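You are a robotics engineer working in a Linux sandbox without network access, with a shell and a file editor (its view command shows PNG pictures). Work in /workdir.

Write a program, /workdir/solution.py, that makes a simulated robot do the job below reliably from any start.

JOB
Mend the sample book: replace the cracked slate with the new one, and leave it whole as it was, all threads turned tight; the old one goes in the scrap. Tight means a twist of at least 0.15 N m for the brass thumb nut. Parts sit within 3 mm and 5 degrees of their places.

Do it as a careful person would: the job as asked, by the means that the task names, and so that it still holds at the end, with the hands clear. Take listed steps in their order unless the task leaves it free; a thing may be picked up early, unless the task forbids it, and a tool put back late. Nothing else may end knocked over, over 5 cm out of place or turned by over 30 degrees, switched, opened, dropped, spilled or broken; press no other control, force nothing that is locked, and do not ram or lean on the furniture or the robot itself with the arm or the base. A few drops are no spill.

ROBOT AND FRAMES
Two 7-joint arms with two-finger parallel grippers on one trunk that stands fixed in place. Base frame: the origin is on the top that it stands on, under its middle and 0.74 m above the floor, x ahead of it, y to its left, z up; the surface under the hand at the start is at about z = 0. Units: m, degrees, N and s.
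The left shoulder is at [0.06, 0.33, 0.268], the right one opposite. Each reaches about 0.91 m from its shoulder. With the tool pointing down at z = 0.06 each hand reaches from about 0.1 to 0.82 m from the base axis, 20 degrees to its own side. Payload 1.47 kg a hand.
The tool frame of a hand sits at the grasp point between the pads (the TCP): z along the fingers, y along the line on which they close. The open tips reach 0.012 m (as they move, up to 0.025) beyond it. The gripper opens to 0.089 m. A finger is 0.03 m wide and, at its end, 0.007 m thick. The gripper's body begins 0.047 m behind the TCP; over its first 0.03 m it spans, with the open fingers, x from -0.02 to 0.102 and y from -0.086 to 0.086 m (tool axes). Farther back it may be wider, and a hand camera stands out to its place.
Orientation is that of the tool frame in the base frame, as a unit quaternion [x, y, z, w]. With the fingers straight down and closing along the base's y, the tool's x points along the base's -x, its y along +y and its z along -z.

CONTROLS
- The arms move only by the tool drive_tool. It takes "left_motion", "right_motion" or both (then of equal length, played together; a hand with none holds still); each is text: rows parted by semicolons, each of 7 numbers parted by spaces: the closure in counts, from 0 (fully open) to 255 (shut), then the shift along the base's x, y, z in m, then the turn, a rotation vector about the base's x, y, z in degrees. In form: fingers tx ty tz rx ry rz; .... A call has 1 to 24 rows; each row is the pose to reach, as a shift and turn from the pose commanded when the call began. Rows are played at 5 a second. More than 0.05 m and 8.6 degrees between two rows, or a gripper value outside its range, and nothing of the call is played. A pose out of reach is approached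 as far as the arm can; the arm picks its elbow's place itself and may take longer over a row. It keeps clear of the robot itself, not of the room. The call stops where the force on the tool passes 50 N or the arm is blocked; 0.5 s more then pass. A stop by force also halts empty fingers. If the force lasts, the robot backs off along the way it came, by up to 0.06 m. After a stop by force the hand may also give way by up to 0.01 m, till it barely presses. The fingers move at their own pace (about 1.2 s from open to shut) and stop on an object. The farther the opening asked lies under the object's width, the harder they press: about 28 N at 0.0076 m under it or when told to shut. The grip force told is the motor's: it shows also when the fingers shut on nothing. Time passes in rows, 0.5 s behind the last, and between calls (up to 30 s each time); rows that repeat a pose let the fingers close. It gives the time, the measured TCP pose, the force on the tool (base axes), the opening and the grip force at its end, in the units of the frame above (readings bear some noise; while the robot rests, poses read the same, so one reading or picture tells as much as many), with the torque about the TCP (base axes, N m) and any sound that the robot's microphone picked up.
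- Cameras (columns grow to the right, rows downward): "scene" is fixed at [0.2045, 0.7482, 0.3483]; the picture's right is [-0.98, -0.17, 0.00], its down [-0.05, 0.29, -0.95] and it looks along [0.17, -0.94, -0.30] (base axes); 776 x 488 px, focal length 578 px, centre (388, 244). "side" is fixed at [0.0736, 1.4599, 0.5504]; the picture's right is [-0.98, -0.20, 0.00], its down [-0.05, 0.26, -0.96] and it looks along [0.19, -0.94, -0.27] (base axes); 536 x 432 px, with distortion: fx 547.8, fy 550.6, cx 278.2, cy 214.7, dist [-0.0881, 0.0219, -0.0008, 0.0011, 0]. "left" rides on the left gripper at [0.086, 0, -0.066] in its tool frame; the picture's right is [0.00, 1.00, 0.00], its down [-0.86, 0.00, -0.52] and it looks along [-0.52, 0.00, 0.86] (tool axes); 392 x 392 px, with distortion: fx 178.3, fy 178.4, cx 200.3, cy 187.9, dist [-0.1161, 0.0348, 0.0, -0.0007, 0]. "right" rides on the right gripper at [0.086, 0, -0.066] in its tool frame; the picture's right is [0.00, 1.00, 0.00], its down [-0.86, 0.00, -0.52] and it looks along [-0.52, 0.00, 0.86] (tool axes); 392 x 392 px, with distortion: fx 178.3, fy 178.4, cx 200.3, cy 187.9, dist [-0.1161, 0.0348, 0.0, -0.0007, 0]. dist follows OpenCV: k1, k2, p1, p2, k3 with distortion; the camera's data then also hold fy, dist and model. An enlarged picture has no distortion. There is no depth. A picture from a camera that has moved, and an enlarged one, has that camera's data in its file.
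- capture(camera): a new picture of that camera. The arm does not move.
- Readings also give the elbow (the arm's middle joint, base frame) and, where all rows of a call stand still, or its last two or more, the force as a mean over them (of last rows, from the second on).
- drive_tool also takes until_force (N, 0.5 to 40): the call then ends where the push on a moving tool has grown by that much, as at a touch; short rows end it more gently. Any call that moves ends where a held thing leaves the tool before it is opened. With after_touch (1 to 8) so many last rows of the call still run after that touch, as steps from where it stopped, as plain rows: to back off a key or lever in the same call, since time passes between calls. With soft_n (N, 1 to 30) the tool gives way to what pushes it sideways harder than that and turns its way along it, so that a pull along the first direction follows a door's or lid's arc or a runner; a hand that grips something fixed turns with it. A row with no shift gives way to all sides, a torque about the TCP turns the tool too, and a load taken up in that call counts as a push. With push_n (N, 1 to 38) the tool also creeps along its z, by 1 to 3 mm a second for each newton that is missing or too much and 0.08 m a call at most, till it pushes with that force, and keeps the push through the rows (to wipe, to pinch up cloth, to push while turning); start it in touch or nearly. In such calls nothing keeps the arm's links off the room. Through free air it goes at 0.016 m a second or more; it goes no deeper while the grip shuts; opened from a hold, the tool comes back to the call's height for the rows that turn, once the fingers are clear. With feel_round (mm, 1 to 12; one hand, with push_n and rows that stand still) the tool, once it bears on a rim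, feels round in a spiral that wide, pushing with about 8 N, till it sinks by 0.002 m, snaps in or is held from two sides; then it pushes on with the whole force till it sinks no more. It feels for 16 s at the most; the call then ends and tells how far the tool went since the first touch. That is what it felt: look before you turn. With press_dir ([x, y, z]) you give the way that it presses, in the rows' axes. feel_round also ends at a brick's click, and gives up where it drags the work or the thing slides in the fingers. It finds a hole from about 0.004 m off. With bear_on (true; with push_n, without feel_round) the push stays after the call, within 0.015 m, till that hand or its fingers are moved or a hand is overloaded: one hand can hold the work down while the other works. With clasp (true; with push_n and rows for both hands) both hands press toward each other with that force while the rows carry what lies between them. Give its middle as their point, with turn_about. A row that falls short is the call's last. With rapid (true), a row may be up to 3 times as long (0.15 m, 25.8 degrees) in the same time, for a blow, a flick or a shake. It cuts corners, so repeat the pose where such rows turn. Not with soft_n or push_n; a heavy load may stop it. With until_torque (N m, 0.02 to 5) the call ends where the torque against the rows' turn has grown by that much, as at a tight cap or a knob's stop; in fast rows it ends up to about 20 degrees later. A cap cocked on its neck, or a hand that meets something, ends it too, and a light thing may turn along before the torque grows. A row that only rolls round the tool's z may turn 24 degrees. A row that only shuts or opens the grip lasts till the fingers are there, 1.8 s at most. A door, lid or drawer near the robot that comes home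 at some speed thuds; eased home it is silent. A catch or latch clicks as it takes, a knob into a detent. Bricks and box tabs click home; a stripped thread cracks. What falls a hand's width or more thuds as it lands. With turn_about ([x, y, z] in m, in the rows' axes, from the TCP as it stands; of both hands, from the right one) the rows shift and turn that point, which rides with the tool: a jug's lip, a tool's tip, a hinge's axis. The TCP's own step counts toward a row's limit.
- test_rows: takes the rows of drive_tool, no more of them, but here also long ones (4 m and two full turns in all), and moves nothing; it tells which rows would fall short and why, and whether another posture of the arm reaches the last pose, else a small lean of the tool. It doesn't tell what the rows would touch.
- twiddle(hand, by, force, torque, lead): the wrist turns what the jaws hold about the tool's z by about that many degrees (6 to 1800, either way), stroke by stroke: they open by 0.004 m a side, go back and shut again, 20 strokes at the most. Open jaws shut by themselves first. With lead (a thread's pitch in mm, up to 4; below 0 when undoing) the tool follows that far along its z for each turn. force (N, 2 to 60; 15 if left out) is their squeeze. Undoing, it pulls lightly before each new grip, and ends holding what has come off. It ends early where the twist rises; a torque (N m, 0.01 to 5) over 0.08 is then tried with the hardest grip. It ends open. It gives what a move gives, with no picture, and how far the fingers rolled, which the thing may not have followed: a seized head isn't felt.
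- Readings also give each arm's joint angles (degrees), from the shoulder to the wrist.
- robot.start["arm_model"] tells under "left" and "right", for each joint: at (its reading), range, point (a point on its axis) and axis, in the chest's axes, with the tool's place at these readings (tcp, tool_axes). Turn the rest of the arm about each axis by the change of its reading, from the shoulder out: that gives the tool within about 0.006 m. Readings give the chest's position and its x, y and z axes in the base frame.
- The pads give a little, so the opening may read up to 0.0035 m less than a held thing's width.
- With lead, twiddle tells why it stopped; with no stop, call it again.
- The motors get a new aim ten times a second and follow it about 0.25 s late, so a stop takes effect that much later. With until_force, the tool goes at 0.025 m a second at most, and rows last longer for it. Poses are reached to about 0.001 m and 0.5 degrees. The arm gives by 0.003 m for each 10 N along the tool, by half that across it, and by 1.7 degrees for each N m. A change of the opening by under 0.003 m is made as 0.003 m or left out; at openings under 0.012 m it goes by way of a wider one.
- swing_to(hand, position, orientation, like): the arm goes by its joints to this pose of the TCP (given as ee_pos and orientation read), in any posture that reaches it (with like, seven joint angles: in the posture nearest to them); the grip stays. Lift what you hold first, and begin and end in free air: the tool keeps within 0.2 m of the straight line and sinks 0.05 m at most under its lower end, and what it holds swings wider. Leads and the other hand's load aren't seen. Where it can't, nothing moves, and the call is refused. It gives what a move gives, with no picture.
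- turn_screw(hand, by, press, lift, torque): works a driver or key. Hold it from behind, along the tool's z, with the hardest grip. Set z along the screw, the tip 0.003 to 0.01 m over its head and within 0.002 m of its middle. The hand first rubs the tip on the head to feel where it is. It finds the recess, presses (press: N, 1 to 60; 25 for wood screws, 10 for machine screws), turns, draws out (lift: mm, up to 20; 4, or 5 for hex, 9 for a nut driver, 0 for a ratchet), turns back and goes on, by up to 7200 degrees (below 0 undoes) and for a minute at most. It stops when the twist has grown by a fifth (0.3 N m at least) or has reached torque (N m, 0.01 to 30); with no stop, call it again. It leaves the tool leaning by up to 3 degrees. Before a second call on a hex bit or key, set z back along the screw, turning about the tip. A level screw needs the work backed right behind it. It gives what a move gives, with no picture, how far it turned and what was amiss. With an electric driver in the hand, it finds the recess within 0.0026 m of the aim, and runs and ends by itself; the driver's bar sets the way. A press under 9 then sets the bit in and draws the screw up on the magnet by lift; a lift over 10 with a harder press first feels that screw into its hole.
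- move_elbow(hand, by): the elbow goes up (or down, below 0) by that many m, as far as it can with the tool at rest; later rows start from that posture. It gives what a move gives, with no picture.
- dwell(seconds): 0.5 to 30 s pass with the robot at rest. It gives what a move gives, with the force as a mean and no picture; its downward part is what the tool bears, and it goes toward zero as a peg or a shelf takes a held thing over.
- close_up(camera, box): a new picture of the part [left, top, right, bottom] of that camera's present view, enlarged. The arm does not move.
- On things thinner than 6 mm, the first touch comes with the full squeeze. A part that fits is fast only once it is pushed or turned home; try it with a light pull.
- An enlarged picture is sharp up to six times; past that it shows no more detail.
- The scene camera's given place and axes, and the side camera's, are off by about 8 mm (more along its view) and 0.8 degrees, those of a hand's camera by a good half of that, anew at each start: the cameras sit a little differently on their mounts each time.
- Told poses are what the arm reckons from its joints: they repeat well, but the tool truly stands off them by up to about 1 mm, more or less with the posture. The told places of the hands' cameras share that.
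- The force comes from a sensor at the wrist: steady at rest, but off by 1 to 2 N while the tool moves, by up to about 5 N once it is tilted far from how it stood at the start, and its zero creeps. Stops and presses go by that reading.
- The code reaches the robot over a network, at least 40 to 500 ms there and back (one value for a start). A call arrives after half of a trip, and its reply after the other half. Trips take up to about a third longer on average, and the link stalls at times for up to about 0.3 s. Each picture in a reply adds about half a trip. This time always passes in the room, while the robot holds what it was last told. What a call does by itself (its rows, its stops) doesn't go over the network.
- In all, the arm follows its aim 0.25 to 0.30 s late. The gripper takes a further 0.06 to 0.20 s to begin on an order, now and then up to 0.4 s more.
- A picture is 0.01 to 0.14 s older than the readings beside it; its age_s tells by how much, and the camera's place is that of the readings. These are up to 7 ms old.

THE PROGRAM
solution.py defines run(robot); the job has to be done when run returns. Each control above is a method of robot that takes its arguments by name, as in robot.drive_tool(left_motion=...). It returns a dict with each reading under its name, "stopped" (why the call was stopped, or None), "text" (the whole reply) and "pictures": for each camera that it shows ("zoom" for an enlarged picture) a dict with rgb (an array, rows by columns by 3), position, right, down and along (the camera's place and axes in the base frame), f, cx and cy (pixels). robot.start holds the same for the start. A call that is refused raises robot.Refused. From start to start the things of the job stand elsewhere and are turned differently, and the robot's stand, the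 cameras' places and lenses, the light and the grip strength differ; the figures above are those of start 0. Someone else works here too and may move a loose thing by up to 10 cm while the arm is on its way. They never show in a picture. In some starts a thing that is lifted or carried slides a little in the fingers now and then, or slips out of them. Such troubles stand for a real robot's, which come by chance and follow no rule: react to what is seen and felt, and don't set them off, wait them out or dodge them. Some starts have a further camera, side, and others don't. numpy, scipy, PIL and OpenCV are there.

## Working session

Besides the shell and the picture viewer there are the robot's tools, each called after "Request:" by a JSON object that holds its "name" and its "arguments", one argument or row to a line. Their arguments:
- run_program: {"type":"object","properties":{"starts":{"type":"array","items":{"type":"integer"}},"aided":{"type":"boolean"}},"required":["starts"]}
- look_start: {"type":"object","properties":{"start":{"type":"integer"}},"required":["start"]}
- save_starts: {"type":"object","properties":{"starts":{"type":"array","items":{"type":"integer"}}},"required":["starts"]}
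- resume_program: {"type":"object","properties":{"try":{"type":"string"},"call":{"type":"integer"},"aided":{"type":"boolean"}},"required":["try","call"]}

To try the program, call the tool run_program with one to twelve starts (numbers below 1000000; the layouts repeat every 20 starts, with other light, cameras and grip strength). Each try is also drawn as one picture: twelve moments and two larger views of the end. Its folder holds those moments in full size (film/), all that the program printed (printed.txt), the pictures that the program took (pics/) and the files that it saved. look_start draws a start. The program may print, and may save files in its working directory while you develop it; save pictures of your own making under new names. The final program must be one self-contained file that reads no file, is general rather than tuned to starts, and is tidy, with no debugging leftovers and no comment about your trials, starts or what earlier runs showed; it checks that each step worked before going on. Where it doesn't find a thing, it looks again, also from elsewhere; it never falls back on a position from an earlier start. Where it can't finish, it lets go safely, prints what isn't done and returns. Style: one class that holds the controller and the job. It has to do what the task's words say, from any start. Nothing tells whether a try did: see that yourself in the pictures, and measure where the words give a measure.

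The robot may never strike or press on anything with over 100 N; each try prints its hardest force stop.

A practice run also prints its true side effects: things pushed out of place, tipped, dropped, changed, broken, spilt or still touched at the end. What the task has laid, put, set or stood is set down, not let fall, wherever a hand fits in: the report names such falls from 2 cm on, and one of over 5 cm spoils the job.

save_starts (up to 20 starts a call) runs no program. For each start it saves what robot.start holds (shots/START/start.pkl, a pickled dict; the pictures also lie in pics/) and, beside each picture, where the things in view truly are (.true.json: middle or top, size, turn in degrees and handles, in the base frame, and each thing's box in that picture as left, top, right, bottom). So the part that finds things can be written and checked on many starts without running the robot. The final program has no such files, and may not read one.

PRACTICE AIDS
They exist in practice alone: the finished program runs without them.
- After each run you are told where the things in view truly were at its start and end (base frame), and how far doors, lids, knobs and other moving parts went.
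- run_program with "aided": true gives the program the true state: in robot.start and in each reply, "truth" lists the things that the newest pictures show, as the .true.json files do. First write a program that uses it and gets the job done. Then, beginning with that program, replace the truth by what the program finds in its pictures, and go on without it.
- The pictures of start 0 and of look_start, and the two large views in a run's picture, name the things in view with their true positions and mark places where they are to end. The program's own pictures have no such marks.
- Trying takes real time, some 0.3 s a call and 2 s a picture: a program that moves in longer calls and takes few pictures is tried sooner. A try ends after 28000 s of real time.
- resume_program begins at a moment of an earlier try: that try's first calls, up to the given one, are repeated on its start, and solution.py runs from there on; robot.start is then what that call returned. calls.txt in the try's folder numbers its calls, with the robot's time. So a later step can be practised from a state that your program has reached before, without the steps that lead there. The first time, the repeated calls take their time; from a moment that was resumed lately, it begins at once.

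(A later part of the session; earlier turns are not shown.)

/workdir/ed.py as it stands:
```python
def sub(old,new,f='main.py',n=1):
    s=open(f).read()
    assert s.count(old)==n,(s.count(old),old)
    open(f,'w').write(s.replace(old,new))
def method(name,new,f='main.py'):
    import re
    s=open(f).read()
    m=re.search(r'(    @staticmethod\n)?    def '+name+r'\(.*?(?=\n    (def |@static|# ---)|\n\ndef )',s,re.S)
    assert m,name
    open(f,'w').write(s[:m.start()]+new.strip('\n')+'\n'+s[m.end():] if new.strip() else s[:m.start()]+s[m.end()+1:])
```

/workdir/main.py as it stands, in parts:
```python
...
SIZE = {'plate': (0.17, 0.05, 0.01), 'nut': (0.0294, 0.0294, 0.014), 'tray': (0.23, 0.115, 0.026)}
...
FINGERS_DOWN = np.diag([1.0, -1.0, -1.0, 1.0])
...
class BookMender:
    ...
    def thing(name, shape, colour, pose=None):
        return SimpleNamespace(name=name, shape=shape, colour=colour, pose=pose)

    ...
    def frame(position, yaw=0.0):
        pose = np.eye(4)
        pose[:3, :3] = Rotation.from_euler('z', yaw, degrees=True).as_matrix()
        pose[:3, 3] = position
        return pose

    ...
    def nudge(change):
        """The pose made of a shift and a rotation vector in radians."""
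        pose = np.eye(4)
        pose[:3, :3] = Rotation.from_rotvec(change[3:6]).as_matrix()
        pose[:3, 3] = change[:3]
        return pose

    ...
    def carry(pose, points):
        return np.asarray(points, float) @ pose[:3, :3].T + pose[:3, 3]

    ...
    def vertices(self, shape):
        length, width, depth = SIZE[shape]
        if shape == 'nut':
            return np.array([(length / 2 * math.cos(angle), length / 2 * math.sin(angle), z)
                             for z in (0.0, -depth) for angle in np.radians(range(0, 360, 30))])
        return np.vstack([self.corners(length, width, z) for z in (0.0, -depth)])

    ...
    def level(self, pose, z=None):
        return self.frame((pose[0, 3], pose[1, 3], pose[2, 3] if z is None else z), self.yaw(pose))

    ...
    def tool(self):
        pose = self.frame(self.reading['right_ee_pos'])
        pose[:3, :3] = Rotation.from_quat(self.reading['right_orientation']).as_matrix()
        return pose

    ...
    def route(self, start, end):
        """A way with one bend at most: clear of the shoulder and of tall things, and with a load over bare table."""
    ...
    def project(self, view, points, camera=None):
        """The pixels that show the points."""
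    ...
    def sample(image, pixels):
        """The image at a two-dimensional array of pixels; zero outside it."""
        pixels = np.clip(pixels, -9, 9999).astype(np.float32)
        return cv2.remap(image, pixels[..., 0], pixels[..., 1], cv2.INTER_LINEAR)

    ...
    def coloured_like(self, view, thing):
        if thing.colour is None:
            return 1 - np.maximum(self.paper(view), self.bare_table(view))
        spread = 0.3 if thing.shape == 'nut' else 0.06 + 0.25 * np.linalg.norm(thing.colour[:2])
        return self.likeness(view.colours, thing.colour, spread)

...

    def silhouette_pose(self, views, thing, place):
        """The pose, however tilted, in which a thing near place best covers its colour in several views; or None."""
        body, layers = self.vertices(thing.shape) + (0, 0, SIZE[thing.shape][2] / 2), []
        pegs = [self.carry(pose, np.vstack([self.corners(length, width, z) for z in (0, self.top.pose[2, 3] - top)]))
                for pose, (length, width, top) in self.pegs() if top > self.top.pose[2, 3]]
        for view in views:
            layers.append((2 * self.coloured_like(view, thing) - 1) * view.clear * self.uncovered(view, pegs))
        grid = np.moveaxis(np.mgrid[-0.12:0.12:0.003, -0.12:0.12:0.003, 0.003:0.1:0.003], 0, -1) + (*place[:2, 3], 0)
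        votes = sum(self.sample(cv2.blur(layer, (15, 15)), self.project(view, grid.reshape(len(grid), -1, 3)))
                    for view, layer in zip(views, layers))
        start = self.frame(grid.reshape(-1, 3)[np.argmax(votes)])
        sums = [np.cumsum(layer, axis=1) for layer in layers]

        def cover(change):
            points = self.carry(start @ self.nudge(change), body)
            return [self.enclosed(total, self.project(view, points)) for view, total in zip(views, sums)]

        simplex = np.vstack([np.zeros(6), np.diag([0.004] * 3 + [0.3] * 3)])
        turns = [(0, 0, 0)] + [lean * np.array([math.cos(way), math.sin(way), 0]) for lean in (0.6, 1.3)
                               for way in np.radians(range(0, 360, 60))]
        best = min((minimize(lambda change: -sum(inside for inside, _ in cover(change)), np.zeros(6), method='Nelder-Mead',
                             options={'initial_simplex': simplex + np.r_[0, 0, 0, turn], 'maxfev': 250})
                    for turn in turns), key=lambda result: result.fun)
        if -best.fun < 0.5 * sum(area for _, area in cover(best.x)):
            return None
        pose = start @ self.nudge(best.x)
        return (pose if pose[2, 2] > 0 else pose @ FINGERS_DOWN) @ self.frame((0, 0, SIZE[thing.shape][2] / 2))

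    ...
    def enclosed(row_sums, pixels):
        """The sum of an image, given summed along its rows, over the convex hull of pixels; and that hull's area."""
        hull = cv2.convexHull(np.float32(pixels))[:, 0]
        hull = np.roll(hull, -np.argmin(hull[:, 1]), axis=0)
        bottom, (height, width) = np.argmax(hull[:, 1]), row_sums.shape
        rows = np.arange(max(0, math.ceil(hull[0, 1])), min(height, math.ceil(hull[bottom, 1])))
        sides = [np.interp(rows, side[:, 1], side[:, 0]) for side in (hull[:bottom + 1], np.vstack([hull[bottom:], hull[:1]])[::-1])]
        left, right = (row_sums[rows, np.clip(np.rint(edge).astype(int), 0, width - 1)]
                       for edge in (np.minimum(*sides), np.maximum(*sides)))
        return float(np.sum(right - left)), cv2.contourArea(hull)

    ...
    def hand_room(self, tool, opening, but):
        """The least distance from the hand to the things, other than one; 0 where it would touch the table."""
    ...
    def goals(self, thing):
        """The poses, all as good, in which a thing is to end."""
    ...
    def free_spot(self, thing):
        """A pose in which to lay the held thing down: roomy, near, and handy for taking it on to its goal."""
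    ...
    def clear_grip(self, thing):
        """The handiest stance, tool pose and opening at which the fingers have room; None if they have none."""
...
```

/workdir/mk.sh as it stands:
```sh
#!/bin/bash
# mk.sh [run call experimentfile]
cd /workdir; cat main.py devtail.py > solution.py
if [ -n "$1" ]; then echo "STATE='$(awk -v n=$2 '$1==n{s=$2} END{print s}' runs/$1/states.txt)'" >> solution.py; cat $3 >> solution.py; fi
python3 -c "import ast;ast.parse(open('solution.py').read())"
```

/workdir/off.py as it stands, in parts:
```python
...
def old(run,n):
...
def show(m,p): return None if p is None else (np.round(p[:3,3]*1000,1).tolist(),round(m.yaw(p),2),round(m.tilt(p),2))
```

```bash
cd /workdir && cat > e.py <<'EOF'
from ed import *
method('silhouette_pose','''
    def silhouette_pose(self, views, thing, place):
        """The pose, however tilted, in which a thing near place best covers its colour in several views; or None."""
        depth = SIZE[thing.shape][2]
        body = self.vertices(thing.shape) + (0, 0, depth / 2)
        layers = [(2 * self.coloured_like(view, thing) - 1) * view.clear for view in views]
        grid = np.moveaxis(np.mgrid[-0.12:0.12:0.003, -0.12:0.12:0.003, 0.003:0.1:0.003], 0, -1) + (*place[:2, 3], 0)
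        votes = sum(self.sample(cv2.blur(layer, (21, 21)), self.project(view, grid.reshape(len(grid), -1, 3)))
                    for view, layer in zip(views, layers))
        start = self.frame(grid.reshape(-1, 3)[np.argmax(votes)])

        def covered(change, row_sums):
            points = self.carry(start @ self.nudge(change), body)
            return sum(self.enclosed(sums, self.project(view, points)) for view, sums in zip(views, row_sums))

        against = [-np.cumsum(layer, axis=1) for layer in layers]
        simplex = np.vstack([np.zeros(6), np.diag([0.004] * 3 + [0.3] * 3)])
        turns = [(0, 0, 0)] + [lean * np.array([math.cos(way), math.sin(way), 0]) for lean in (0.6, 1.3)
                               for way in np.radians(range(0, 360, 60))]
        best = min((minimize(covered, np.zeros(6), against, method='Nelder-Mead',
                             options={'initial_simplex': simplex + np.r_[0, 0, 0, turn], 'maxfev': 250})
                    for turn in turns), key=lambda result: result.fun)
        if -best.fun <= 0.4 * covered(best.x, [np.cumsum(view.clear, axis=1) for view in views]):
            return None
        pose = start @ self.nudge(best.x)
        return (pose if pose[2, 2] > 0 else pose @ FINGERS_DOWN) @ self.frame((0, 0, depth / 2))
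''')
sub('''over the convex hull of pixels; and that hull's area."""''','''over the convex hull of pixels."""''')
sub("return float(np.sum(right - left)), cv2.contourArea(hull)","return float(np.sum(right - left))")
sub("minimize(covered, np.zeros(6), against, method","minimize(covered, np.zeros(6), (against,), method")
EOF
python3 e.py; cat > t9.py <<'EOF'
from off import *
m=old('018_start14',135)
ims=[];V=[]
for p in ['140','145','146','148']:
    v=view(m,f'runs/018_start14/pics/{p}_zoom',0.044); V.append(v)
q=m.silhouette_pose(V,m.nut,m.nut.pose); print(show(m,q), m.carry(q,(0,0,-0.007)))
# grips
m=old('018_start14',30); m.nut.pose=m.goals(m.nut)[0]; m.aim=m.tool()
for th in (m.top,m.new_slate):
    t=time.time(); g=m.clear_grip(th); print(th.name,show(m,th.pose),g and (g[0],show(m,g[1]),g[2]),time.time()-t, g and m.hand_room(g[1],g[2],th), g and m.hand_room(g[1],.05,th))
m.nut.pose=m.frame((0.33,-0.2,0.014))
for z in (0.066,0.056,0.046):
    m.top.pose[2,3]=z; th=m.top
    t=time.time(); g=m.clear_grip(th); print(th.name,show(m,th.pose),g and (g[0],show(m,g[1]),g[2]),time.time()-t, g and m.hand_room(g[1],g[2],th), g and m.hand_room(g[1],.05,th))
th=m.nut; g=m.clear_grip(th); print(th.name,show(m,th.pose),g and (g[0],show(m,g[1]),g[2]),time.time()-t, g and m.hand_room(g[1],g[2],th))
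th=m.new_slate; th.pose=m.level(m.tray.pose,0.014); g=m.clear_grip(th); print(th.name,show(m,th.pose),g and (g[0],show(m,g[1]),g[2]), g and m.hand_room(g[1],g[2],th))
m.held=m.top; m.in_hand=FINGERS_DOWN@m.frame((0,0,-0.0145)); t=time.time(); print(show(m,m.free_spot(m.top)),time.time()-t)
t=time.time(); print(m.route(np.array([.2,.1]),np.array([.3,-.5])),time.time()-t)
EOF
python3 t9.py
```

```text
([294.5, -104.8, 85.9], 21.91, 23.81) [ 0.2926 -0.1069  0.0795]
cover ([234.9, -137.4, 65.4], -150.06, 0.0) (0, ([234.9, -137.4, 79.9], 29.94, 0.0), 0.066) 0.010438919067382812 0.009917268946640478 0.001372443077143789
new slate ([212.3, -332.0, 10.0], -43.01, 0.0) (-1, ([212.3, -332.0, 24.5], -43.01, 0.0), 0.066) 0.008900642395019531 0.09041193608022265 0.09255651943906142
cover ([234.9, -137.4, 66.0], -150.06, 0.0) (0, ([234.9, -137.4, 80.5], 29.94, 0.0), 0.066) 0.010522127151489258 0.009917268946640478 0.001372443077143789
cover ([234.9, -137.4, 56.0], -150.06, 0.0) (0, ([234.9, -137.4, 70.5], 29.94, 0.0), 0.066) 0.010001420974731445 0.009917268946640476 0.001372443077143789
cover ([234.9, -137.4, 46.0], -150.06, 0.0) (0, ([234.9, -137.4, 60.5], 29.94, 0.0), 0.066) 0.012102127075195312 0.00991726894664048 0.0013724430771437986
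thumb nut ([330.0, -200.0, 14.0], 0.0, 0.0) (0, ([330.0, -200.0, 27.5], 30.0, 0.0), 0.044) 0.041548728942871094 0.02960390211092741
new slate ([308.8, 122.5, 14.0], 73.28, 0.0) (0, ([308.8, 122.5, 28.5], 73.28, 0.0), 0.066) 0.008763411666625807
([360.0, -310.0, 10.0], 60.0, 0.0) 0.28551769256591797
[[ 0.2   0.1 ]
 [ 0.3  -0.37]
 [ 0.3  -0.5 ]] 0.006261348724365234
```

```bash
cd /workdir && ./mk.sh
```

```text
(no output)
```

Request:
{"name": "run_program", "arguments": {
  "starts": [0,4,18,2,3,9,14,15,1,6,10,12],
  "aided": true
}}

```text
start 0: the program ran to its end; ended at 739 s after 388 calls; force stops 0; side effects: none; picture: runs/022_start0/film.png
truly, at the start (base frame, m): sample book back middle [0.387, -0.143, 0.039], turned -132.0 degrees; cork sample middle [0.387, -0.143, 0.021], turned -132.0 degrees; brick sample middle [0.387, -0.143, 0.031], turned -132.0 degrees; new slate middle [0.276, -0.373, 0.005], turned 157.0 degrees; oak sample middle [0.387, -0.143, 0.051], turned -132.0 degrees; sample book cover middle [0.387, -0.143, 0.061], turned -132.0 degrees; brass thumb nut middle [0.427, -0.099, 0.073], turned -132.0 degrees; cracked slate middle [0.387, -0.143, 0.041], turned -132.0 degrees; scrap top [0.359, 0.162, 0.004], turned -107.0 degrees; scrap tray middle [0.359, 0.162, 0.013], turned -107.0 degrees; sample book leaflet middle [0.656, -0.11, 0.133], turned -104.0 degrees
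truly, at the end (base frame, m): sample book back middle [0.385, -0.143, 0.039], turned -131.0 degrees; cork sample middle [0.385, -0.143, 0.021], turned -131.0 degrees; brick sample middle [0.386, -0.143, 0.031], turned -131.0 degrees; new slate middle [0.385, -0.143, 0.041], turned -131.0 degrees; oak sample middle [0.386, -0.143, 0.051], turned -132.0 degrees; sample book cover middle [0.385, -0.143, 0.061], turned -131.0 degrees; brass thumb nut middle [0.425, -0.098, 0.073], turned 10.0 degrees; cracked slate middle [0.356, 0.162, 0.009], turned -106.0 degrees; scrap top [0.359, 0.162, 0.004], turned -107.0 degrees; sample book leaflet middle [0.656, -0.11, 0.133], turned -104.0 degrees; scrap tray middle [0.359, 0.162, 0.013], turned -107.0 degrees
The book is mended.
calls 388 time 738.9

start 4: the program ran to its end; ended at 1057 s after 576 calls; force stops 0; side effects: none; picture: runs/022_start4/film.png
truly, at the start (base frame, m): sample book back middle [0.193, -0.188, 0.039], turned -93.0 degrees; cork sample middle [0.193, -0.188, 0.021], turned -93.0 degrees; brick sample middle [0.193, -0.188, 0.031], turned -93.0 degrees; new slate middle [0.345, -0.288, 0.005], turned -110.0 degrees; oak sample middle [0.193, -0.188, 0.051], turned -93.0 degrees; sample book cover middle [0.193, -0.188, 0.061], turned -93.0 degrees; brass thumb nut middle [0.196, -0.128, 0.073], turned -93.0 degrees; cracked slate middle [0.193, -0.188, 0.041], turned -93.0 degrees; scrap top [0.326, 0.061, 0.004], turned -103.0 degrees; scrap tray middle [0.326, 0.061, 0.013], turned -103.0 degrees; sample book leaflet middle [0.609, -0.197, 0.133], turned -77.0 degrees
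truly, at the end (base frame, m): sample book back middle [0.193, -0.189, 0.039], turned -93.0 degrees; cork sample middle [0.193, -0.189, 0.021], turned -93.0 degrees; brick sample middle [0.193, -0.189, 0.031], turned -93.0 degrees; new slate middle [0.124, -0.174, 0.014], turned -101.0 degrees; oak sample middle [0.188, -0.441, 0.005], turned -130.0 degrees; sample book cover middle [-0.001, -0.171, 0.005], turned -1.0 degrees; brass thumb nut middle [0.181, -0.008, 0.007], turned -38.0 degrees; cracked slate middle [0.327, 0.061, 0.009], turned -103.0 degrees; scrap top [0.326, 0.061, 0.004], turned -103.0 degrees; scrap tray middle [0.326, 0.061, 0.013], turned -103.0 degrees; sample book leaflet middle [0.609, -0.197, 0.133], turned -77.0 degrees
Trying again: the thumb nut left the fingers
Trying again: the new slate left the fingers
Trying again: the new slate has shifted in the fingers
Trying again: the new slate has shifted in the fingers
Trying again: the new slate left the fingers
Trying again: the new slate has shifted in the fingers
Trying again: the new slate has shifted in the fingers
Trying again: the new slate has shifted in the fingers
Trying again: the new slate has shifted in the fingers
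Trying again: the new slate has shifted in the fingers
Trying again: the new slate has shifted in the fingers
Trying again: the new slate has shifted in the fingers
Trying again: the new slate has shifted in the fingers
Trying again: the new slate has shifted in the fingers
Trying again: the new slate has shifted in the fingers
Trying again: the new slate left the fingers
Trying again: the fingers missed the new slate
Trying again: the fingers missed the new slate
Trying again: the fingers missed the new slate
Trying again: the fingers missed the new slate
Trying again: the fingers missed the new slate
Stopped: a step failed 20 times
Not done: the new slate is not in the book; the book is not closed; the nut is not tight
calls 576 time 1057.1

start 18: the program ran to its end; ended at 478 s after 312 calls; force stops 0; side effects: book slate cracked is still touched; picture: runs/022_start18/film.png
truly, at the start (base frame, m): sample book back middle [0.217, -0.287, 0.039], turned -81.0 degrees; cork sample middle [0.217, -0.287, 0.021], turned -81.0 degrees; brick sample middle [0.217, -0.287, 0.031], turned -81.0 degrees; new slate middle [0.323, -0.214, 0.005], turned -85.0 degrees; oak sample middle [0.217, -0.287, 0.051], turned -81.0 degrees; sample book cover middle [0.216, -0.287, 0.061], turned -81.0 degrees; brass thumb nut middle [0.207, -0.228, 0.073], turned -81.0 degrees; cracked slate middle [0.217, -0.287, 0.041], turned -81.0 degrees; scrap top [0.318, 0.097, 0.004], turned -93.0 degrees; sample book leaflet middle [0.567, -0.097, 0.133], turned -92.0 degrees; scrap tray middle [0.318, 0.097, 0.013], turned -93.0 degrees
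truly, at the end (base frame, m): sample book back middle [0.216, -0.287, 0.039], turned -81.0 degrees; cork sample middle [0.216, -0.287, 0.021], turned -81.0 degrees; brick sample middle [0.216, -0.287, 0.031], turned -81.0 degrees; new slate middle [0.323, -0.214, 0.005], turned -85.0 degrees; oak sample middle [0.101, -0.509, 0.005], turned -90.0 degrees; sample book cover middle [0.311, -0.491, 0.005], turned -130.0 degrees; brass thumb nut middle [0.2, -0.079, 0.007], turned -50.0 degrees; cracked slate middle [0.102, -0.09, 0.062], turned 50.0 degrees; scrap top [0.318, 0.097, 0.004], turned -93.0 degrees; scrap tray middle [0.318, 0.097, 0.013], turned -93.0 degrees
Trying again: the arm fell short of its aim
Trying again: the arm fell short of its aim
Trying again: the arm fell short of its aim
Trying again: the arm fell short of its aim
Trying again: the arm fell short of its aim
Trying again: the arm fell short of its aim
Trying again: the arm fell short of its aim
Trying again: the arm fell short of its aim
Trying again: the arm fell short of its aim
Trying again: the arm fell short of its aim
Trying again: the arm fell short of its aim
Trying again: the arm fell short of its aim
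Trying again: the arm fell short of its aim
Trying again: the arm fell short of its aim
Trying again: the arm fell short of its aim
Trying again: the arm fell short of its aim
Trying again: the arm fell short of its aim
Trying again: the arm fell short of its aim
Trying again: the arm fell short of its aim
Trying again: the arm fell short of its aim
Stopped: a step failed 20 times
Trying again: the arm fell short of its aim
Trying again: the arm fell short of its aim
Trying again: the arm fell short of its aim
Trying again: the arm fell short of its aim
Stopped: a step failed 4 times
Not done: the cracked slate is not in the scrap; the new slate is not in the book; the book is not closed; the nut is not tight
calls 312 time 478.1

start 2: the program ran to its end; ended at 710 s after 373 calls; force stops 0; side effects: none; picture: runs/022_start2/film.png
truly, at the start (base frame, m): sample book back middle [0.255, -0.207, 0.039], turned -160.0 degrees; cork sample middle [0.255, -0.207, 0.021], turned -160.0 degrees; brick sample middle [0.255, -0.207, 0.031], turned -160.0 degrees; new slate middle [0.282, -0.39, 0.005], turned 108.0 degrees; oak sample middle [0.255, -0.207, 0.051], turned -160.0 degrees; sample book cover middle [0.255, -0.207, 0.061], turned -160.0 degrees; brass thumb nut middle [0.312, -0.187, 0.073], turned -160.0 degrees; cracked slate middle [0.255, -0.207, 0.041], turned -160.0 degrees; scrap top [0.236, 0.165, 0.004], turned -74.0 degrees; sample book leaflet middle [0.563, -0.027, 0.133], turned -103.0 degrees; tape measure middle [0.63, -0.7, 0.033], turned -115.0 degrees; scrap tray middle [0.236, 0.165, 0.013], turned -74.0 degrees
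truly, at the end (base frame, m): sample book back middle [0.255, -0.207, 0.039], turned -160.0 degrees; cork sample middle [0.255, -0.207, 0.021], turned -160.0 degrees; brick sample middle [0.255, -0.207, 0.031], turned -160.0 degrees; new slate middle [0.255, -0.207, 0.041], turned -160.0 degrees; oak sample middle [0.255, -0.207, 0.051], turned -160.0 degrees; sample book cover middle [0.255, -0.207, 0.061], turned -160.0 degrees; brass thumb nut middle [0.311, -0.187, 0.073], turned -36.0 degrees; cracked slate middle [0.237, 0.166, 0.009], turned -74.0 degrees; scrap top [0.236, 0.165, 0.004], turned -74.0 degrees; sample book leaflet middle [0.563, -0.027, 0.133], turned -103.0 degrees; scrap tray middle [0.236, 0.165, 0.013], turned -74.0 degrees
The book is mended.
calls 373 time 709.5

start 3: the program ran to its end; ended at 698 s after 415 calls; force stops 0; side effects: none; picture: runs/022_start3/film.png
truly, at the start (base frame, m): sample book back middle [0.285, -0.27, 0.039], turned -111.0 degrees; cork sample middle [0.285, -0.27, 0.021], turned -111.0 degrees; brick sample middle [0.285, -0.27, 0.031], turned -111.0 degrees; new slate middle [0.313, -0.499, 0.005], turned 2.0 degrees; oak sample middle [0.285, -0.27, 0.051], turned -111.0 degrees; sample book cover middle [0.285, -0.27, 0.061], turned -111.0 degrees; brass thumb nut middle [0.306, -0.214, 0.073], turned -111.0 degrees; cracked slate middle [0.285, -0.27, 0.041], turned -111.0 degrees; scrap top [0.368, 0.113, 0.004], turned -109.0 degrees; sample book leaflet middle [0.608, -0.083, 0.133], turned -99.0 degrees; scrap tray middle [0.368, 0.113, 0.013], turned -109.0 degrees
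truly, at the end (base frame, m): sample book back middle [0.285, -0.27, 0.039], turned -111.0 degrees; cork sample middle [0.285, -0.27, 0.021], turned -111.0 degrees; brick sample middle [0.285, -0.27, 0.031], turned -111.0 degrees; new slate middle [0.285, -0.269, 0.041], turned -110.0 degrees; oak sample middle [0.285, -0.27, 0.051], turned -111.0 degrees; sample book cover middle [0.285, -0.27, 0.061], turned -111.0 degrees; brass thumb nut middle [0.306, -0.214, 0.073], turned 3.0 degrees; cracked slate middle [0.369, 0.112, 0.009], turned -110.0 degrees; scrap top [0.368, 0.113, 0.004], turned -109.0 degrees; sample book leaflet middle [0.608, -0.083, 0.133], turned -99.0 degrees; scrap tray middle [0.368, 0.113, 0.013], turned -109.0 degrees
Trying again: the fingers met something on the way to the new slate
The book is mended.
calls 415 time 698.3

start 9: the program ran to its end; ended at 337 s after 201 calls; force stops 0; side effects: book slate cracked is still touched; picture: runs/022_start9/film.png
truly, at the start (base frame, m): sample book back middle [0.171, -0.083, 0.039], turned -103.0 degrees; cork sample middle [0.171, -0.083, 0.021], turned -103.0 degrees; brick sample middle [0.171, -0.083, 0.031], turned -103.0 degrees; new slate middle [0.361, -0.035, 0.005], turned 179.0 degrees; oak sample middle [0.171, -0.083, 0.051], turned -103.0 degrees; sample book cover middle [0.171, -0.083, 0.061], turned -103.0 degrees; brass thumb nut middle [0.184, -0.024, 0.073], turned -103.0 degrees; cracked slate middle [0.171, -0.083, 0.041], turned -103.0 degrees; scrap top [0.222, 0.202, 0.004], turned -75.0 degrees; sample book leaflet middle [0.599, -0.127, 0.133], turned -88.0 degrees; scrap tray middle [0.222, 0.202, 0.013], turned -75.0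 degrees
truly, at the end (base frame, m): sample book back middle [0.171, -0.084, 0.039], turned -104.0 degrees; cork sample middle [0.171, -0.084, 0.021], turned -104.0 degrees; brick sample middle [0.171, -0.084, 0.031], turned -104.0 degrees; new slate middle [0.361, -0.035, 0.005], turned 179.0 degrees; oak sample middle [0.39, 0.11, 0.005], turned -90.0 degrees; sample book cover middle [0.301, -0.2, 0.005], turned -100.0 degrees; brass thumb nut middle [0.101, 0.1, 0.007], turned -18.0 degrees; cracked slate middle [0.107, 0.147, 0.095], turned -75.0 degrees; scrap top [0.222, 0.202, 0.004], turned -75.0 degrees; scrap tray middle [0.222, 0.202, 0.013], turned -75.0 degrees
Trying again: the arm fell short of its aim
Trying again: the arm fell short of its aim
Trying again: the arm fell short of its aim
Trying again: the arm fell short of its aim
Trying again: the arm fell short of its aim
Trying again: the arm fell short of its aim
Trying again: the arm fell short of its aim
Trying again: the arm fell short of its aim
Trying again: the arm fell short of its aim
Trying again: the arm fell short of its aim
Trying again: the arm fell short of its aim
Trying again: the arm fell short of its aim
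Trying again: the arm fell short of its aim
Trying again: the arm fell short of its aim
Trying again: the arm fell short of its aim
Trying again: the arm fell short of its aim
Trying again: the arm fell short of its aim
Trying again: the arm fell short of its aim
Trying again: the arm fell short of its aim
Trying again: the arm fell short of its aim
Stopped: a step failed 20 times
Trying again: the arm fell short of its aim
Trying again: the arm fell short of its aim
Trying again: the arm fell short of its aim
Trying again: the arm fell short of its aim
Stopped: a step failed 4 times
Not done: the cracked slate is not in the scrap; the new slate is not in the book; the book is not closed; the nut is not tight
calls 201 time 336.4

start 14: the program ran to its end; ended at 762 s after 441 calls; force stops 0; side effects: none; picture: runs/022_start14/film.png
truly, at the start (base frame, m): sample book back middle [0.236, -0.135, 0.039], turned -150.0 degrees; cork sample middle [0.236, -0.135, 0.021], turned -150.0 degrees; brick sample middle [0.236, -0.135, 0.031], turned -150.0 degrees; new slate middle [0.211, -0.318, 0.005], turned -43.0 degrees; oak sample middle [0.236, -0.135, 0.051], turned -150.0 degrees; sample book cover middle [0.236, -0.135, 0.061], turned -150.0 degrees; brass thumb nut middle [0.288, -0.106, 0.073], turned -150.0 degrees; cracked slate middle [0.236, -0.135, 0.041], turned -150.0 degrees; scrap top [0.307, 0.133, 0.004], turned -106.0 degrees; sample book leaflet middle [0.58, 0.014, 0.133], turned -104.0 degrees; scrap tray middle [0.307, 0.133, 0.013], turned -106.0 degrees
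truly, at the end (base frame, m): sample book back middle [0.236, -0.14, 0.039], turned -152.0 degrees; cork sample middle [0.236, -0.14, 0.021], turned -152.0 degrees; brick sample middle [0.236, -0.14, 0.031], turned -152.0 degrees; new slate middle [0.236, -0.14, 0.041], turned -152.0 degrees; oak sample middle [0.236, -0.14, 0.051], turned -153.0 degrees; sample book cover middle [0.236, -0.14, 0.061], turned -152.0 degrees; brass thumb nut middle [0.289, -0.112, 0.073], turned -112.0 degrees; cracked slate middle [0.308, 0.133, 0.009], turned -106.0 degrees; scrap top [0.307, 0.133, 0.004], turned -106.0 degrees; scrap tray middle [0.307, 0.133, 0.013], turned -106.0 degrees; sample book leaflet middle [0.58, 0.014, 0.133], turned -104.0 degrees
Trying again: the new slate does not go home
Trying again: the sample left the fingers
The book is mended.
calls 441 time 761.8

start 15: the program ran to its end; ended at 1021 s after 535 calls; force stops 0; side effects: none; picture: runs/022_start15/film.png
truly, at the start (base frame, m): sample book back middle [0.244, -0.09, 0.039], turned -81.0 degrees; cork sample middle [0.244, -0.09, 0.021], turned -81.0 degrees; brick sample middle [0.244, -0.09, 0.031], turned -81.0 degrees; new slate middle [0.41, -0.192, 0.005], turned 154.0 degrees; oak sample middle [0.244, -0.09, 0.051], turned -81.0 degrees; sample book cover middle [0.244, -0.09, 0.061], turned -81.0 degrees; brass thumb nut middle [0.235, -0.03, 0.073], turned -81.0 degrees; cracked slate middle [0.244, -0.09, 0.041], turned -81.0 degrees; scrap top [0.42, 0.108, 0.004], turned -106.0 degrees; scrap tray middle [0.42, 0.108, 0.013], turned -106.0 degrees; sample book leaflet middle [0.669, -0.11, 0.133], turned -100.0 degrees
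truly, at the end (base frame, m): sample book back middle [0.244, -0.092, 0.039], turned -81.0 degrees; cork sample middle [0.244, -0.092, 0.021], turned -82.0 degrees; brick sample middle [0.244, -0.092, 0.031], turned -82.0 degrees; new slate middle [0.244, -0.092, 0.041], turned -82.0 degrees; oak sample middle [0.244, -0.092, 0.051], turned -82.0 degrees; sample book cover middle [0.244, -0.092, 0.061], turned -81.0 degrees; brass thumb nut middle [0.235, -0.033, 0.073], turned -8.0 degrees; cracked slate middle [0.421, 0.108, 0.009], turned -106.0 degrees; scrap top [0.42, 0.108, 0.004], turned -106.0 degrees; scrap tray middle [0.42, 0.108, 0.013], turned -106.0 degrees; sample book leaflet middle [0.669, -0.11, 0.133], turned -100.0 degrees
Trying again: the cover left the fingers
Trying again: the cracked slate left the fingers
Trying again: the new slate left the fingers
The book is mended.
calls 535 time 1021.3

start 1: the program ran to its end; ended at 649 s after 392 calls; force stops 0; side effects: none; picture: runs/022_start1/film.png
truly, at the start (base frame, m): sample book back middle [0.449, -0.022, 0.039], turned -111.0 degrees; cork sample middle [0.449, -0.022, 0.021], turned -111.0 degrees; brick sample middle [0.449, -0.022, 0.031], turned -111.0 degrees; new slate middle [0.18, -0.165, 0.005], turned -85.0 degrees; oak sample middle [0.449, -0.022, 0.051], turned -111.0 degrees; sample book cover middle [0.449, -0.022, 0.061], turned -111.0 degrees; brass thumb nut middle [0.471, 0.034, 0.073], turned -111.0 degrees; cracked slate middle [0.449, -0.022, 0.041], turned -111.0 degrees; scrap top [0.254, 0.089, 0.004], turned -103.0 degrees; scrap tray middle [0.254, 0.089, 0.013], turned -103.0 degrees; sample book leaflet middle [0.671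, -0.046, 0.133], turned -84.0 degrees
truly, at the end (base frame, m): sample book back middle [0.448, -0.022, 0.039], turned -111.0 degrees; cork sample middle [0.448, -0.022, 0.021], turned -111.0 degrees; brick sample middle [0.448, -0.022, 0.031], turned -111.0 degrees; new slate middle [0.448, -0.022, 0.041], turned -110.0 degrees; oak sample middle [0.448, -0.022, 0.051], turned -110.0 degrees; sample book cover middle [0.448, -0.022, 0.061], turned -110.0 degrees; brass thumb nut middle [0.469, 0.034, 0.073], turned -70.0 degrees; cracked slate middle [0.255, 0.091, 0.009], turned -103.0 degrees; scrap top [0.254, 0.089, 0.004], turned -103.0 degrees; sample book leaflet middle [0.671, -0.046, 0.133], turned -84.0 degrees; scrap tray middle [0.254, 0.089, 0.013], turned -103.0 degrees
The book is mended.
calls 392 time 648.6

start 6: the program ran to its end; ended at 819 s after 461 calls; force stops 0; side effects: none; picture: runs/022_start6/film.png
truly, at the start (base frame, m): sample book back middle [0.317, -0.246, 0.039], turned -38.0 degrees; cork sample middle [0.317, -0.246, 0.021], turned -38.0 degrees; brick sample middle [0.317, -0.246, 0.031], turned -38.0 degrees; new slate middle [0.259, -0.479, 0.005], turned -140.0 degrees; oak sample middle [0.317, -0.246, 0.051], turned -38.0 degrees; sample book cover middle [0.317, -0.246, 0.061], turned -38.0 degrees; brass thumb nut middle [0.27, -0.208, 0.073], turned -38.0 degrees; cracked slate middle [0.317, -0.246, 0.041], turned -38.0 degrees; scrap top [0.326, 0.018, 0.004], turned -74.0 degrees; scrap tray middle [0.326, 0.018, 0.013], turned -74.0 degrees; sample book leaflet middle [0.604, -0.375, 0.133], turned -94.0 degrees
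truly, at the end (base frame, m): sample book back middle [0.316, -0.246, 0.039], turned -39.0 degrees; cork sample middle [0.316, -0.245, 0.021], turned -39.0 degrees; brick sample middle [0.316, -0.245, 0.031], turned -39.0 degrees; new slate middle [0.316, -0.246, 0.041], turned -39.0 degrees; oak sample middle [0.317, -0.246, 0.051], turned -39.0 degrees; sample book cover middle [0.317, -0.245, 0.061], turned -39.0 degrees; brass thumb nut middle [0.27, -0.208, 0.073], turned 96.0 degrees; cracked slate middle [0.328, 0.016, 0.009], turned -74.0 degrees; scrap top [0.326, 0.018, 0.004], turned -74.0 degrees; scrap tray middle [0.326, 0.018, 0.013], turned -74.0 degrees; sample book leaflet middle [0.604, -0.375, 0.133], turned -94.0 degrees
Trying again: the new slate does not go home
The book is mended.
calls 461 time 818.9

start 10: the program ran to its end; ended at 633 s after 373 calls; force stops 0; side effects: none; picture: runs/022_start10/film.png
truly, at the start (base frame, m): sample book back middle [0.273, -0.231, 0.039], turned -88.0 degrees; cork sample middle [0.273, -0.231, 0.021], turned -88.0 degrees; brick sample middle [0.273, -0.231, 0.031], turned -88.0 degrees; new slate middle [0.319, -0.396, 0.005], turned -8.0 degrees; oak sample middle [0.273, -0.231, 0.051], turned -88.0 degrees; sample book cover middle [0.273, -0.231, 0.061], turned -88.0 degrees; brass thumb nut middle [0.271, -0.171, 0.073], turned -88.0 degrees; cracked slate middle [0.273, -0.231, 0.041], turned -88.0 degrees; scrap top [0.513, 0.05, 0.004], turned -99.0 degrees; scrap tray middle [0.513, 0.05, 0.013], turned -99.0 degrees; sample book leaflet middle [0.555, -0.314, 0.133], turned -99.0 degrees
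truly, at the end (base frame, m): sample book back middle [0.272, -0.233, 0.039], turned -87.0 degrees; cork sample middle [0.272, -0.232, 0.021], turned -87.0 degrees; brick sample middle [0.272, -0.232, 0.031], turned -87.0 degrees; new slate middle [0.272, -0.233, 0.041], turned -87.0 degrees; oak sample middle [0.272, -0.233, 0.051], turned -88.0 degrees; sample book cover middle [0.272, -0.233, 0.061], turned -87.0 degrees; brass thumb nut middle [0.269, -0.173, 0.073], turned 0.0 degrees; cracked slate middle [0.513, 0.049, 0.009], turned -100.0 degrees; scrap top [0.513, 0.05, 0.004], turned -99.0 degrees; sample book leaflet middle [0.555, -0.314, 0.133], turned -99.0 degrees; scrap tray middle [0.513, 0.05, 0.013], turned -99.0 degrees
The book is mended.
calls 373 time 633.2

start 12: the program ran to its end; ended at 729 s after 390 calls; force stops 0; side effects: none; picture: runs/022_start12/film.png
truly, at the start (base frame, m): sample book back middle [0.3, -0.147, 0.039], turned -51.0 degrees; cork sample middle [0.3, -0.147, 0.021], turned -51.0 degrees; brick sample middle [0.3, -0.147, 0.031], turned -51.0 degrees; new slate middle [0.423, -0.333, 0.005], turned -163.0 degrees; oak sample middle [0.3, -0.147, 0.051], turned -51.0 degrees; sample book cover middle [0.3, -0.147, 0.061], turned -51.0 degrees; brass thumb nut middle [0.263, -0.1, 0.073], turned -51.0 degrees; cracked slate middle [0.3, -0.147, 0.041], turned -51.0 degrees; scrap top [0.252, 0.202, 0.004], turned -111.0 degrees; sample book leaflet middle [0.58, 0.035, 0.133], turned -95.0 degrees; scrap tray middle [0.252, 0.202, 0.013], turned -111.0 degrees
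truly, at the end (base frame, m): sample book back middle [0.302, -0.148, 0.039], turned -51.0 degrees; cork sample middle [0.302, -0.148, 0.021], turned -51.0 degrees; brick sample middle [0.302, -0.148, 0.031], turned -51.0 degrees; new slate middle [0.302, -0.148, 0.041], turned -51.0 degrees; oak sample middle [0.302, -0.148, 0.051], turned -51.0 degrees; sample book cover middle [0.302, -0.148, 0.061], turned -51.0 degrees; brass thumb nut middle [0.264, -0.101, 0.073], turned 57.0 degrees; cracked slate middle [0.253, 0.205, 0.009], turned 69.0 degrees; scrap top [0.252, 0.202, 0.004], turned -111.0 degrees; sample book leaflet middle [0.58, 0.035, 0.133], turned -95.0 degrees; scrap tray middle [0.252, 0.202, 0.013], turned -111.0 degrees
The book is mended.
calls 390 time 728.9
```

```bash
cd /workdir; for r in 022_start9 022_start18; do echo == $r; n=$(grep -n -m1 'out of reach' runs/$r/log.txt | cut -d: -f1); sed -n "$((n-8)),$((n+4))p" runs/$r/log.txt | cut -c1-420; done
```

```text
== 022_start9
153 289s set_opening<close_on (169.3 -85.9 60.5 y76.51 t-0.16,0.02) F [0.1, -0.5, -0.2] M [0.07, 0.05, -0.01] w49.9 q [59, -20, 8, 169, 5, 31, -14] 
154 290s pick<step (168.9 -86.2 61.5 y76.51 t-0.16,0.02) F [0.5, -0.6, -2.7] M [0.05, 0.01, 0.03] w49.9 q [59, -20, 8, 169, 5, 32, -14] 
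155 293s lift<pick (169.1 -85.7 115.1 y76.51 t0.00,0.00) F [0.2, -0.3, -2.7] M [0.04, 0.02, -0.01] w49.9 q [59, -32, 8, 166, 5, 46, -15] 
156 296s travel<locate_past_load (104.6 143.6 114.9 y105.27 t0.34,-0.12) F [0.0, -0.4, -2.6] M [0.06, 0.01, 0.0] w49.9 q [53, 12, 33, 125, -8, 45, -14] 
157 PIC locate_past_load<scrap_plate
   fit 21 scrap tray (224.6 198.5 22.5 y105.52 t-0.00,0.00) guess (219.3 201.2 26.0 y105.34 t0.00,0.00) truth [0.222, 0.202, 0.013] -75.0 0
   fit 22 scrap tray (221.5 200.8 25.5 y104.85 t0.00,0.00) guess (224.6 198.5 26.0 y105.52 t0.00,0.00) truth [0.222, 0.202, 0.013] -75.0 0
   NOTE scrap tray (221.5 200.8 26.0 y104.85 t0.00,0.00) moved 2.3
158 298s travel<carry_over (104.8 143.4 115.0 y105.27 t0.18,-0.14) F [0.1, -0.5, -2.6] M [0.06, 0.01, 0.0] w49.9 q [53, 11, 33, 125, -8, 45, -14] {'right hand out of reach, approached as far as the arm can': 'row 1 (row 1: the arm would meet the other arm; short by 0.026 m and 0.0 degrees)'}
   RECOVER None
159 299s travel<locate_past_load (106.6 144.8 114.6 y105.21 t-0.11,0.23) F [0.2, -0.3, -2.6] M [0.03, 0.02, 0.0] w49.9 q [53, 12, 32, 124, -9, 46, -14] 
160 PIC locate_past_load<scrap_plate
   fit 23 scrap tray (224.6 198.4 22.8 y105.52 t0.00,0.00) guess (221.5 200.8 26.0 y104.85 t0.00,0.00) truth [0.222, 0.202, 0.013] -75.0 0
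== 022_start18
209 362s set_opening<close_on (216.1 -286.7 60.9 y-80.67 t0.01,-0.16) F [0.3, -0.5, 0.0] M [0.04, 0.06, 0.01] w49.9 q [72, -17, -45, 162, 157, -32, -52] 
210 362s pick<step (215.7 -287.1 62.2 y-80.67 t0.10,-0.24) F [0.2, -0.4, -2.4] M [0.05, 0.02, -0.01] w49.9 q [71, -17, -45, 162, 157, -33, -52] 
211 365s lift<pick (215.3 -286.8 115.5 y-80.67 t0.01,-0.16) F [0.2, -0.3, -2.2] M [0.05, 0.02, -0.01] w49.9 q [67, -29, -37, 159, 156, -47, -49] 
   SPOT cracked slate (100.0 -90.0 10.0 y50.08 t0.00,0.00)
212 371s travel<carry_over (99.1 -89.5 115.1 y49.80 t0.05,-0.10) F [0.3, -0.6, -2.2] M [0.08, 0.02, 0.0] w49.9 q [135, -7, -51, 142, 173, -42, -140] 
213 PIC inspect_load<inspect_load
   fit 24 cracked slate (99.0 -90.3 101.3 y49.96 t0.05,-0.09) guess (99.5 -89.3 100.2 y49.88 t0.03,-0.06) truth [0.099, -0.09, 0.095] 50.0 0
   in hand True (-0.7 -0.5 -13.8 y0.16 t0.00,0.00)
214 373s lay_down<lay_aside (99.3 -89.1 81.7 y49.90 t0.35,-0.21) F [0.2, -0.4, -2.0] M [0.06, 0.01, 0.01] w49.9 q [175, -8, -89, 144, 166, -36, -132] {'right hand out of reach, approached as far as the arm can': 'row 3 (row 3: joint 1 at its end (1 is at the shoulder); short by 0.013 m and 0.0 degrees)'}
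   RECOVER None
215 374s lift<recover (99.2 -88.8 91.7 y49.80 t0.35,-0.22) F [0.3, -0.5, -2.4] M [0.06, 0.03, 0.0] w49.9 q [167, -10, -80, 144, 163, -39, -129] 
216 375s rise<lift (99.6 -89.1 114.1 y49.80 t0.35,-0.22) F [0.6, -0.3, -2.3] M [0.04, 0.06, 0.01] w49.9 q [158, -14, -68, 143, 160, -44, -125] 
   SPOT cracked slate (100.0 -90.0 10.0 y50.16 t0.00,0.00)
```

```bash
cd /workdir && grep -n -E 'RECOVER|in hand|SPOT|GRIP|NOTE' runs/022_start4/log.txt | cut -c1-150 | head -70
```

```text
31:   NOTE thumb nut (195.3 -128.8 80.8 y-92.75 t-0.00,0.00) moved 0.5
114:   SPOT thumb nut (180.0 10.0 14.0 y120.00 t0.00,0.00)
116:   RECOVER None
123:   NOTE thumb nut (180.2 -8.4 14.0 y-0.00 t-0.00,0.00) moved 18.8
129:   NOTE cover (192.4 -188.4 66.0 y-92.64 t-0.00,0.00) moved 0.9
132:   NOTE cover (192.5 -188.5 66.0 y-92.64 t-0.00,0.00) moved 0.1
133:   GRIP cover (1, '(0.0 0.0 14.5 y180.00 t0.00,0.00)', 0.066)
140:   SPOT cover (0.0 -170.0 10.0 y0.04 t0.00,0.00)
150:   in hand False (0.3 -0.3 -14.2 y-179.96 t0.16,0.00)
160:   NOTE cover (-3.2 -171.4 10.0 y-0.22 t-0.00,0.00) moved 2.6
164:   NOTE sample (192.3 -188.1 56.0 y-92.67 t-0.00,0.00) moved 0.4
167:   NOTE sample (192.3 -188.1 56.0 y-92.67 t-0.00,0.00) moved 0.1
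168:   GRIP sample (1, '(-0.0 0.0 14.5 y180.00 t0.00,0.00)', 0.066)
174:   SPOT sample (190.0 -440.0 10.0 y-130.08 t-0.00,0.00)
182:   in hand False (0.3 -0.4 -14.4 y179.92 t-0.08,-0.24)
192:   NOTE sample (187.7 -441.5 10.0 y-129.75 t-0.00,0.00) moved 0.7
196:   NOTE sample (192.3 -188.3 46.0 y-92.63 t-0.00,0.00) moved 0.2
199:   NOTE cracked slate (192.3 -188.4 46.0 y-92.65 t-0.00,0.00) moved 0.1
200:   GRIP cracked slate (1, '(0.0 0.0 14.5 y180.00 t0.00,0.00)', 0.066)
206:   SPOT cracked slate (320.0 -470.0 10.0 y-149.89 t-0.00,0.00)
214:   in hand False (0.0 0.7 -14.8 y-179.89 t0.24,0.09)
227:   NOTE cracked slate (320.5 -471.8 10.0 y-149.80 t-0.00,0.00) moved 1.4
228:   GRIP cracked slate (0, '(-0.0 0.0 14.5 y180.00 t0.00,0.00)', 0.066)
239:   NOTE scrap tray (325.4 61.2 26.0 y76.85 t0.00,0.00) moved 4.6
247:   in hand False (0.8 0.0 -14.9 y179.71 t0.39,0.13)
257:   NOTE cracked slate (325.4 61.1 13.8 y-102.59 t-0.00,0.00) moved 0.4
264:   NOTE scrap tray (324.5 61.5 26.0 y77.32 t0.00,0.00) moved 0.9
270:   NOTE new slate (345.0 -286.8 10.0 y-110.07 t-0.00,0.00) moved 4.5
271:   GRIP new slate (1, '(0.0 0.0 14.5 y180.00 t0.00,0.00)', 0.066)
280:   RECOVER None
285:   NOTE new slate (345.2 -287.2 10.0 y-109.53 t-0.00,0.00) moved 0.9
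286:   GRIP new slate (1, '(0.0 0.0 14.5 y180.00 t0.00,0.00)', 0.066)
298:   NOTE sample (192.0 -188.7 36.0 y-92.48 t-0.00,0.00) moved 0.4
306:   in hand False (0.6 0.1 -14.1 y-179.99 t0.13,0.19)
307:   SPOT new slate (340.0 -250.0 10.0 y-99.99 t-0.00,0.00)
315:   in hand False (0.6 0.1 -14.1 y-179.99 t0.13,0.19)
323:   RECOVER None
326:   NOTE new slate (340.1 -249.4 10.0 y-99.83 t-0.00,0.00) moved 0.4
327:   GRIP new slate (1, '(0.0 0.0 14.5 y180.00 t0.00,0.00)', 0.066)
338:   NOTE sample (192.0 -188.8 36.0 y-92.44 t-0.00,0.00) moved 0.2
346:   in hand False (0.8 -0.3 -14.7 y-179.85 t0.15,0.18)
347:   SPOT new slate (340.0 -250.0 10.0 y-99.85 t-0.00,0.00)
355:   in hand False (0.8 -0.3 -14.7 y-179.85 t0.15,0.18)
363:   RECOVER None
366:   NOTE new slate (339.2 -250.5 10.0 y-99.75 t-0.00,0.00) moved 0.6
367:   GRIP new slate (1, '(0.0 0.0 14.5 y180.00 t0.00,0.00)', 0.066)
374:   RECOVER None
379:   NOTE new slate (339.6 -250.5 10.0 y-99.29 t-0.00,0.00) moved 1.1
380:   GRIP new slate (1, '(0.0 -0.0 14.5 y180.00 t0.00,0.00)', 0.066)
392:   NOTE sample (192.3 -188.8 36.0 y-92.45 t-0.00,0.00) moved 0.3
400:   in hand False (0.8 0.2 -14.5 y-179.89 t-0.09,0.07)
401:   SPOT new slate (340.0 -260.0 10.0 y-99.89 t-0.00,0.00)
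409:   in hand False (0.8 0.2 -14.5 y-179.89 t-0.09,0.07)
417:   RECOVER None
420:   NOTE new slate (339.6 -260.8 10.0 y-99.84 t-0.00,0.00) moved 0.1
421:   GRIP new slate (1, '(0.0 -0.0 14.5 y180.00 t0.00,0.00)', 0.066)
432:   NOTE sample (191.8 -188.8 36.0 y-92.49 t-0.00,0.00) moved 0.5
440:   in hand False (0.3 0.1 -14.1 y-179.86 t-0.01,0.16)
441:   SPOT new slate (340.0 -250.0 10.0 y-99.86 t-0.00,0.00)
449:   in hand False (0.3 0.1 -14.1 y-179.86 t-0.01,0.16)
456:   RECOVER None
459:   NOTE new slate (340.3 -249.9 10.0 y-99.61 t-0.00,0.00) moved 0.3
460:   GRIP new slate (1, '(0.0 0.0 14.5 y180.00 t0.00,0.00)', 0.066)
471:   NOTE sample (191.9 -188.9 36.0 y-92.46 t-0.00,0.00) moved 0.1
479:   in hand False (0.2 -0.2 -14.4 y179.72 t0.07,0.09)
480:   SPOT new slate (340.0 -250.0 10.0 y-100.28 t-0.00,0.00)
488:   in hand False (0.2 -0.2 -14.4 y179.72 t0.07,0.09)
496:   RECOVER None
499:   NOTE new slate (339.0 -250.5 10.0 y-99.68 t-0.00,0.00) moved 0.8
500:   GRIP new slate (1, '(0.0 -0.0 14.5 y180.00 t0.00,0.00)', 0.066)
```

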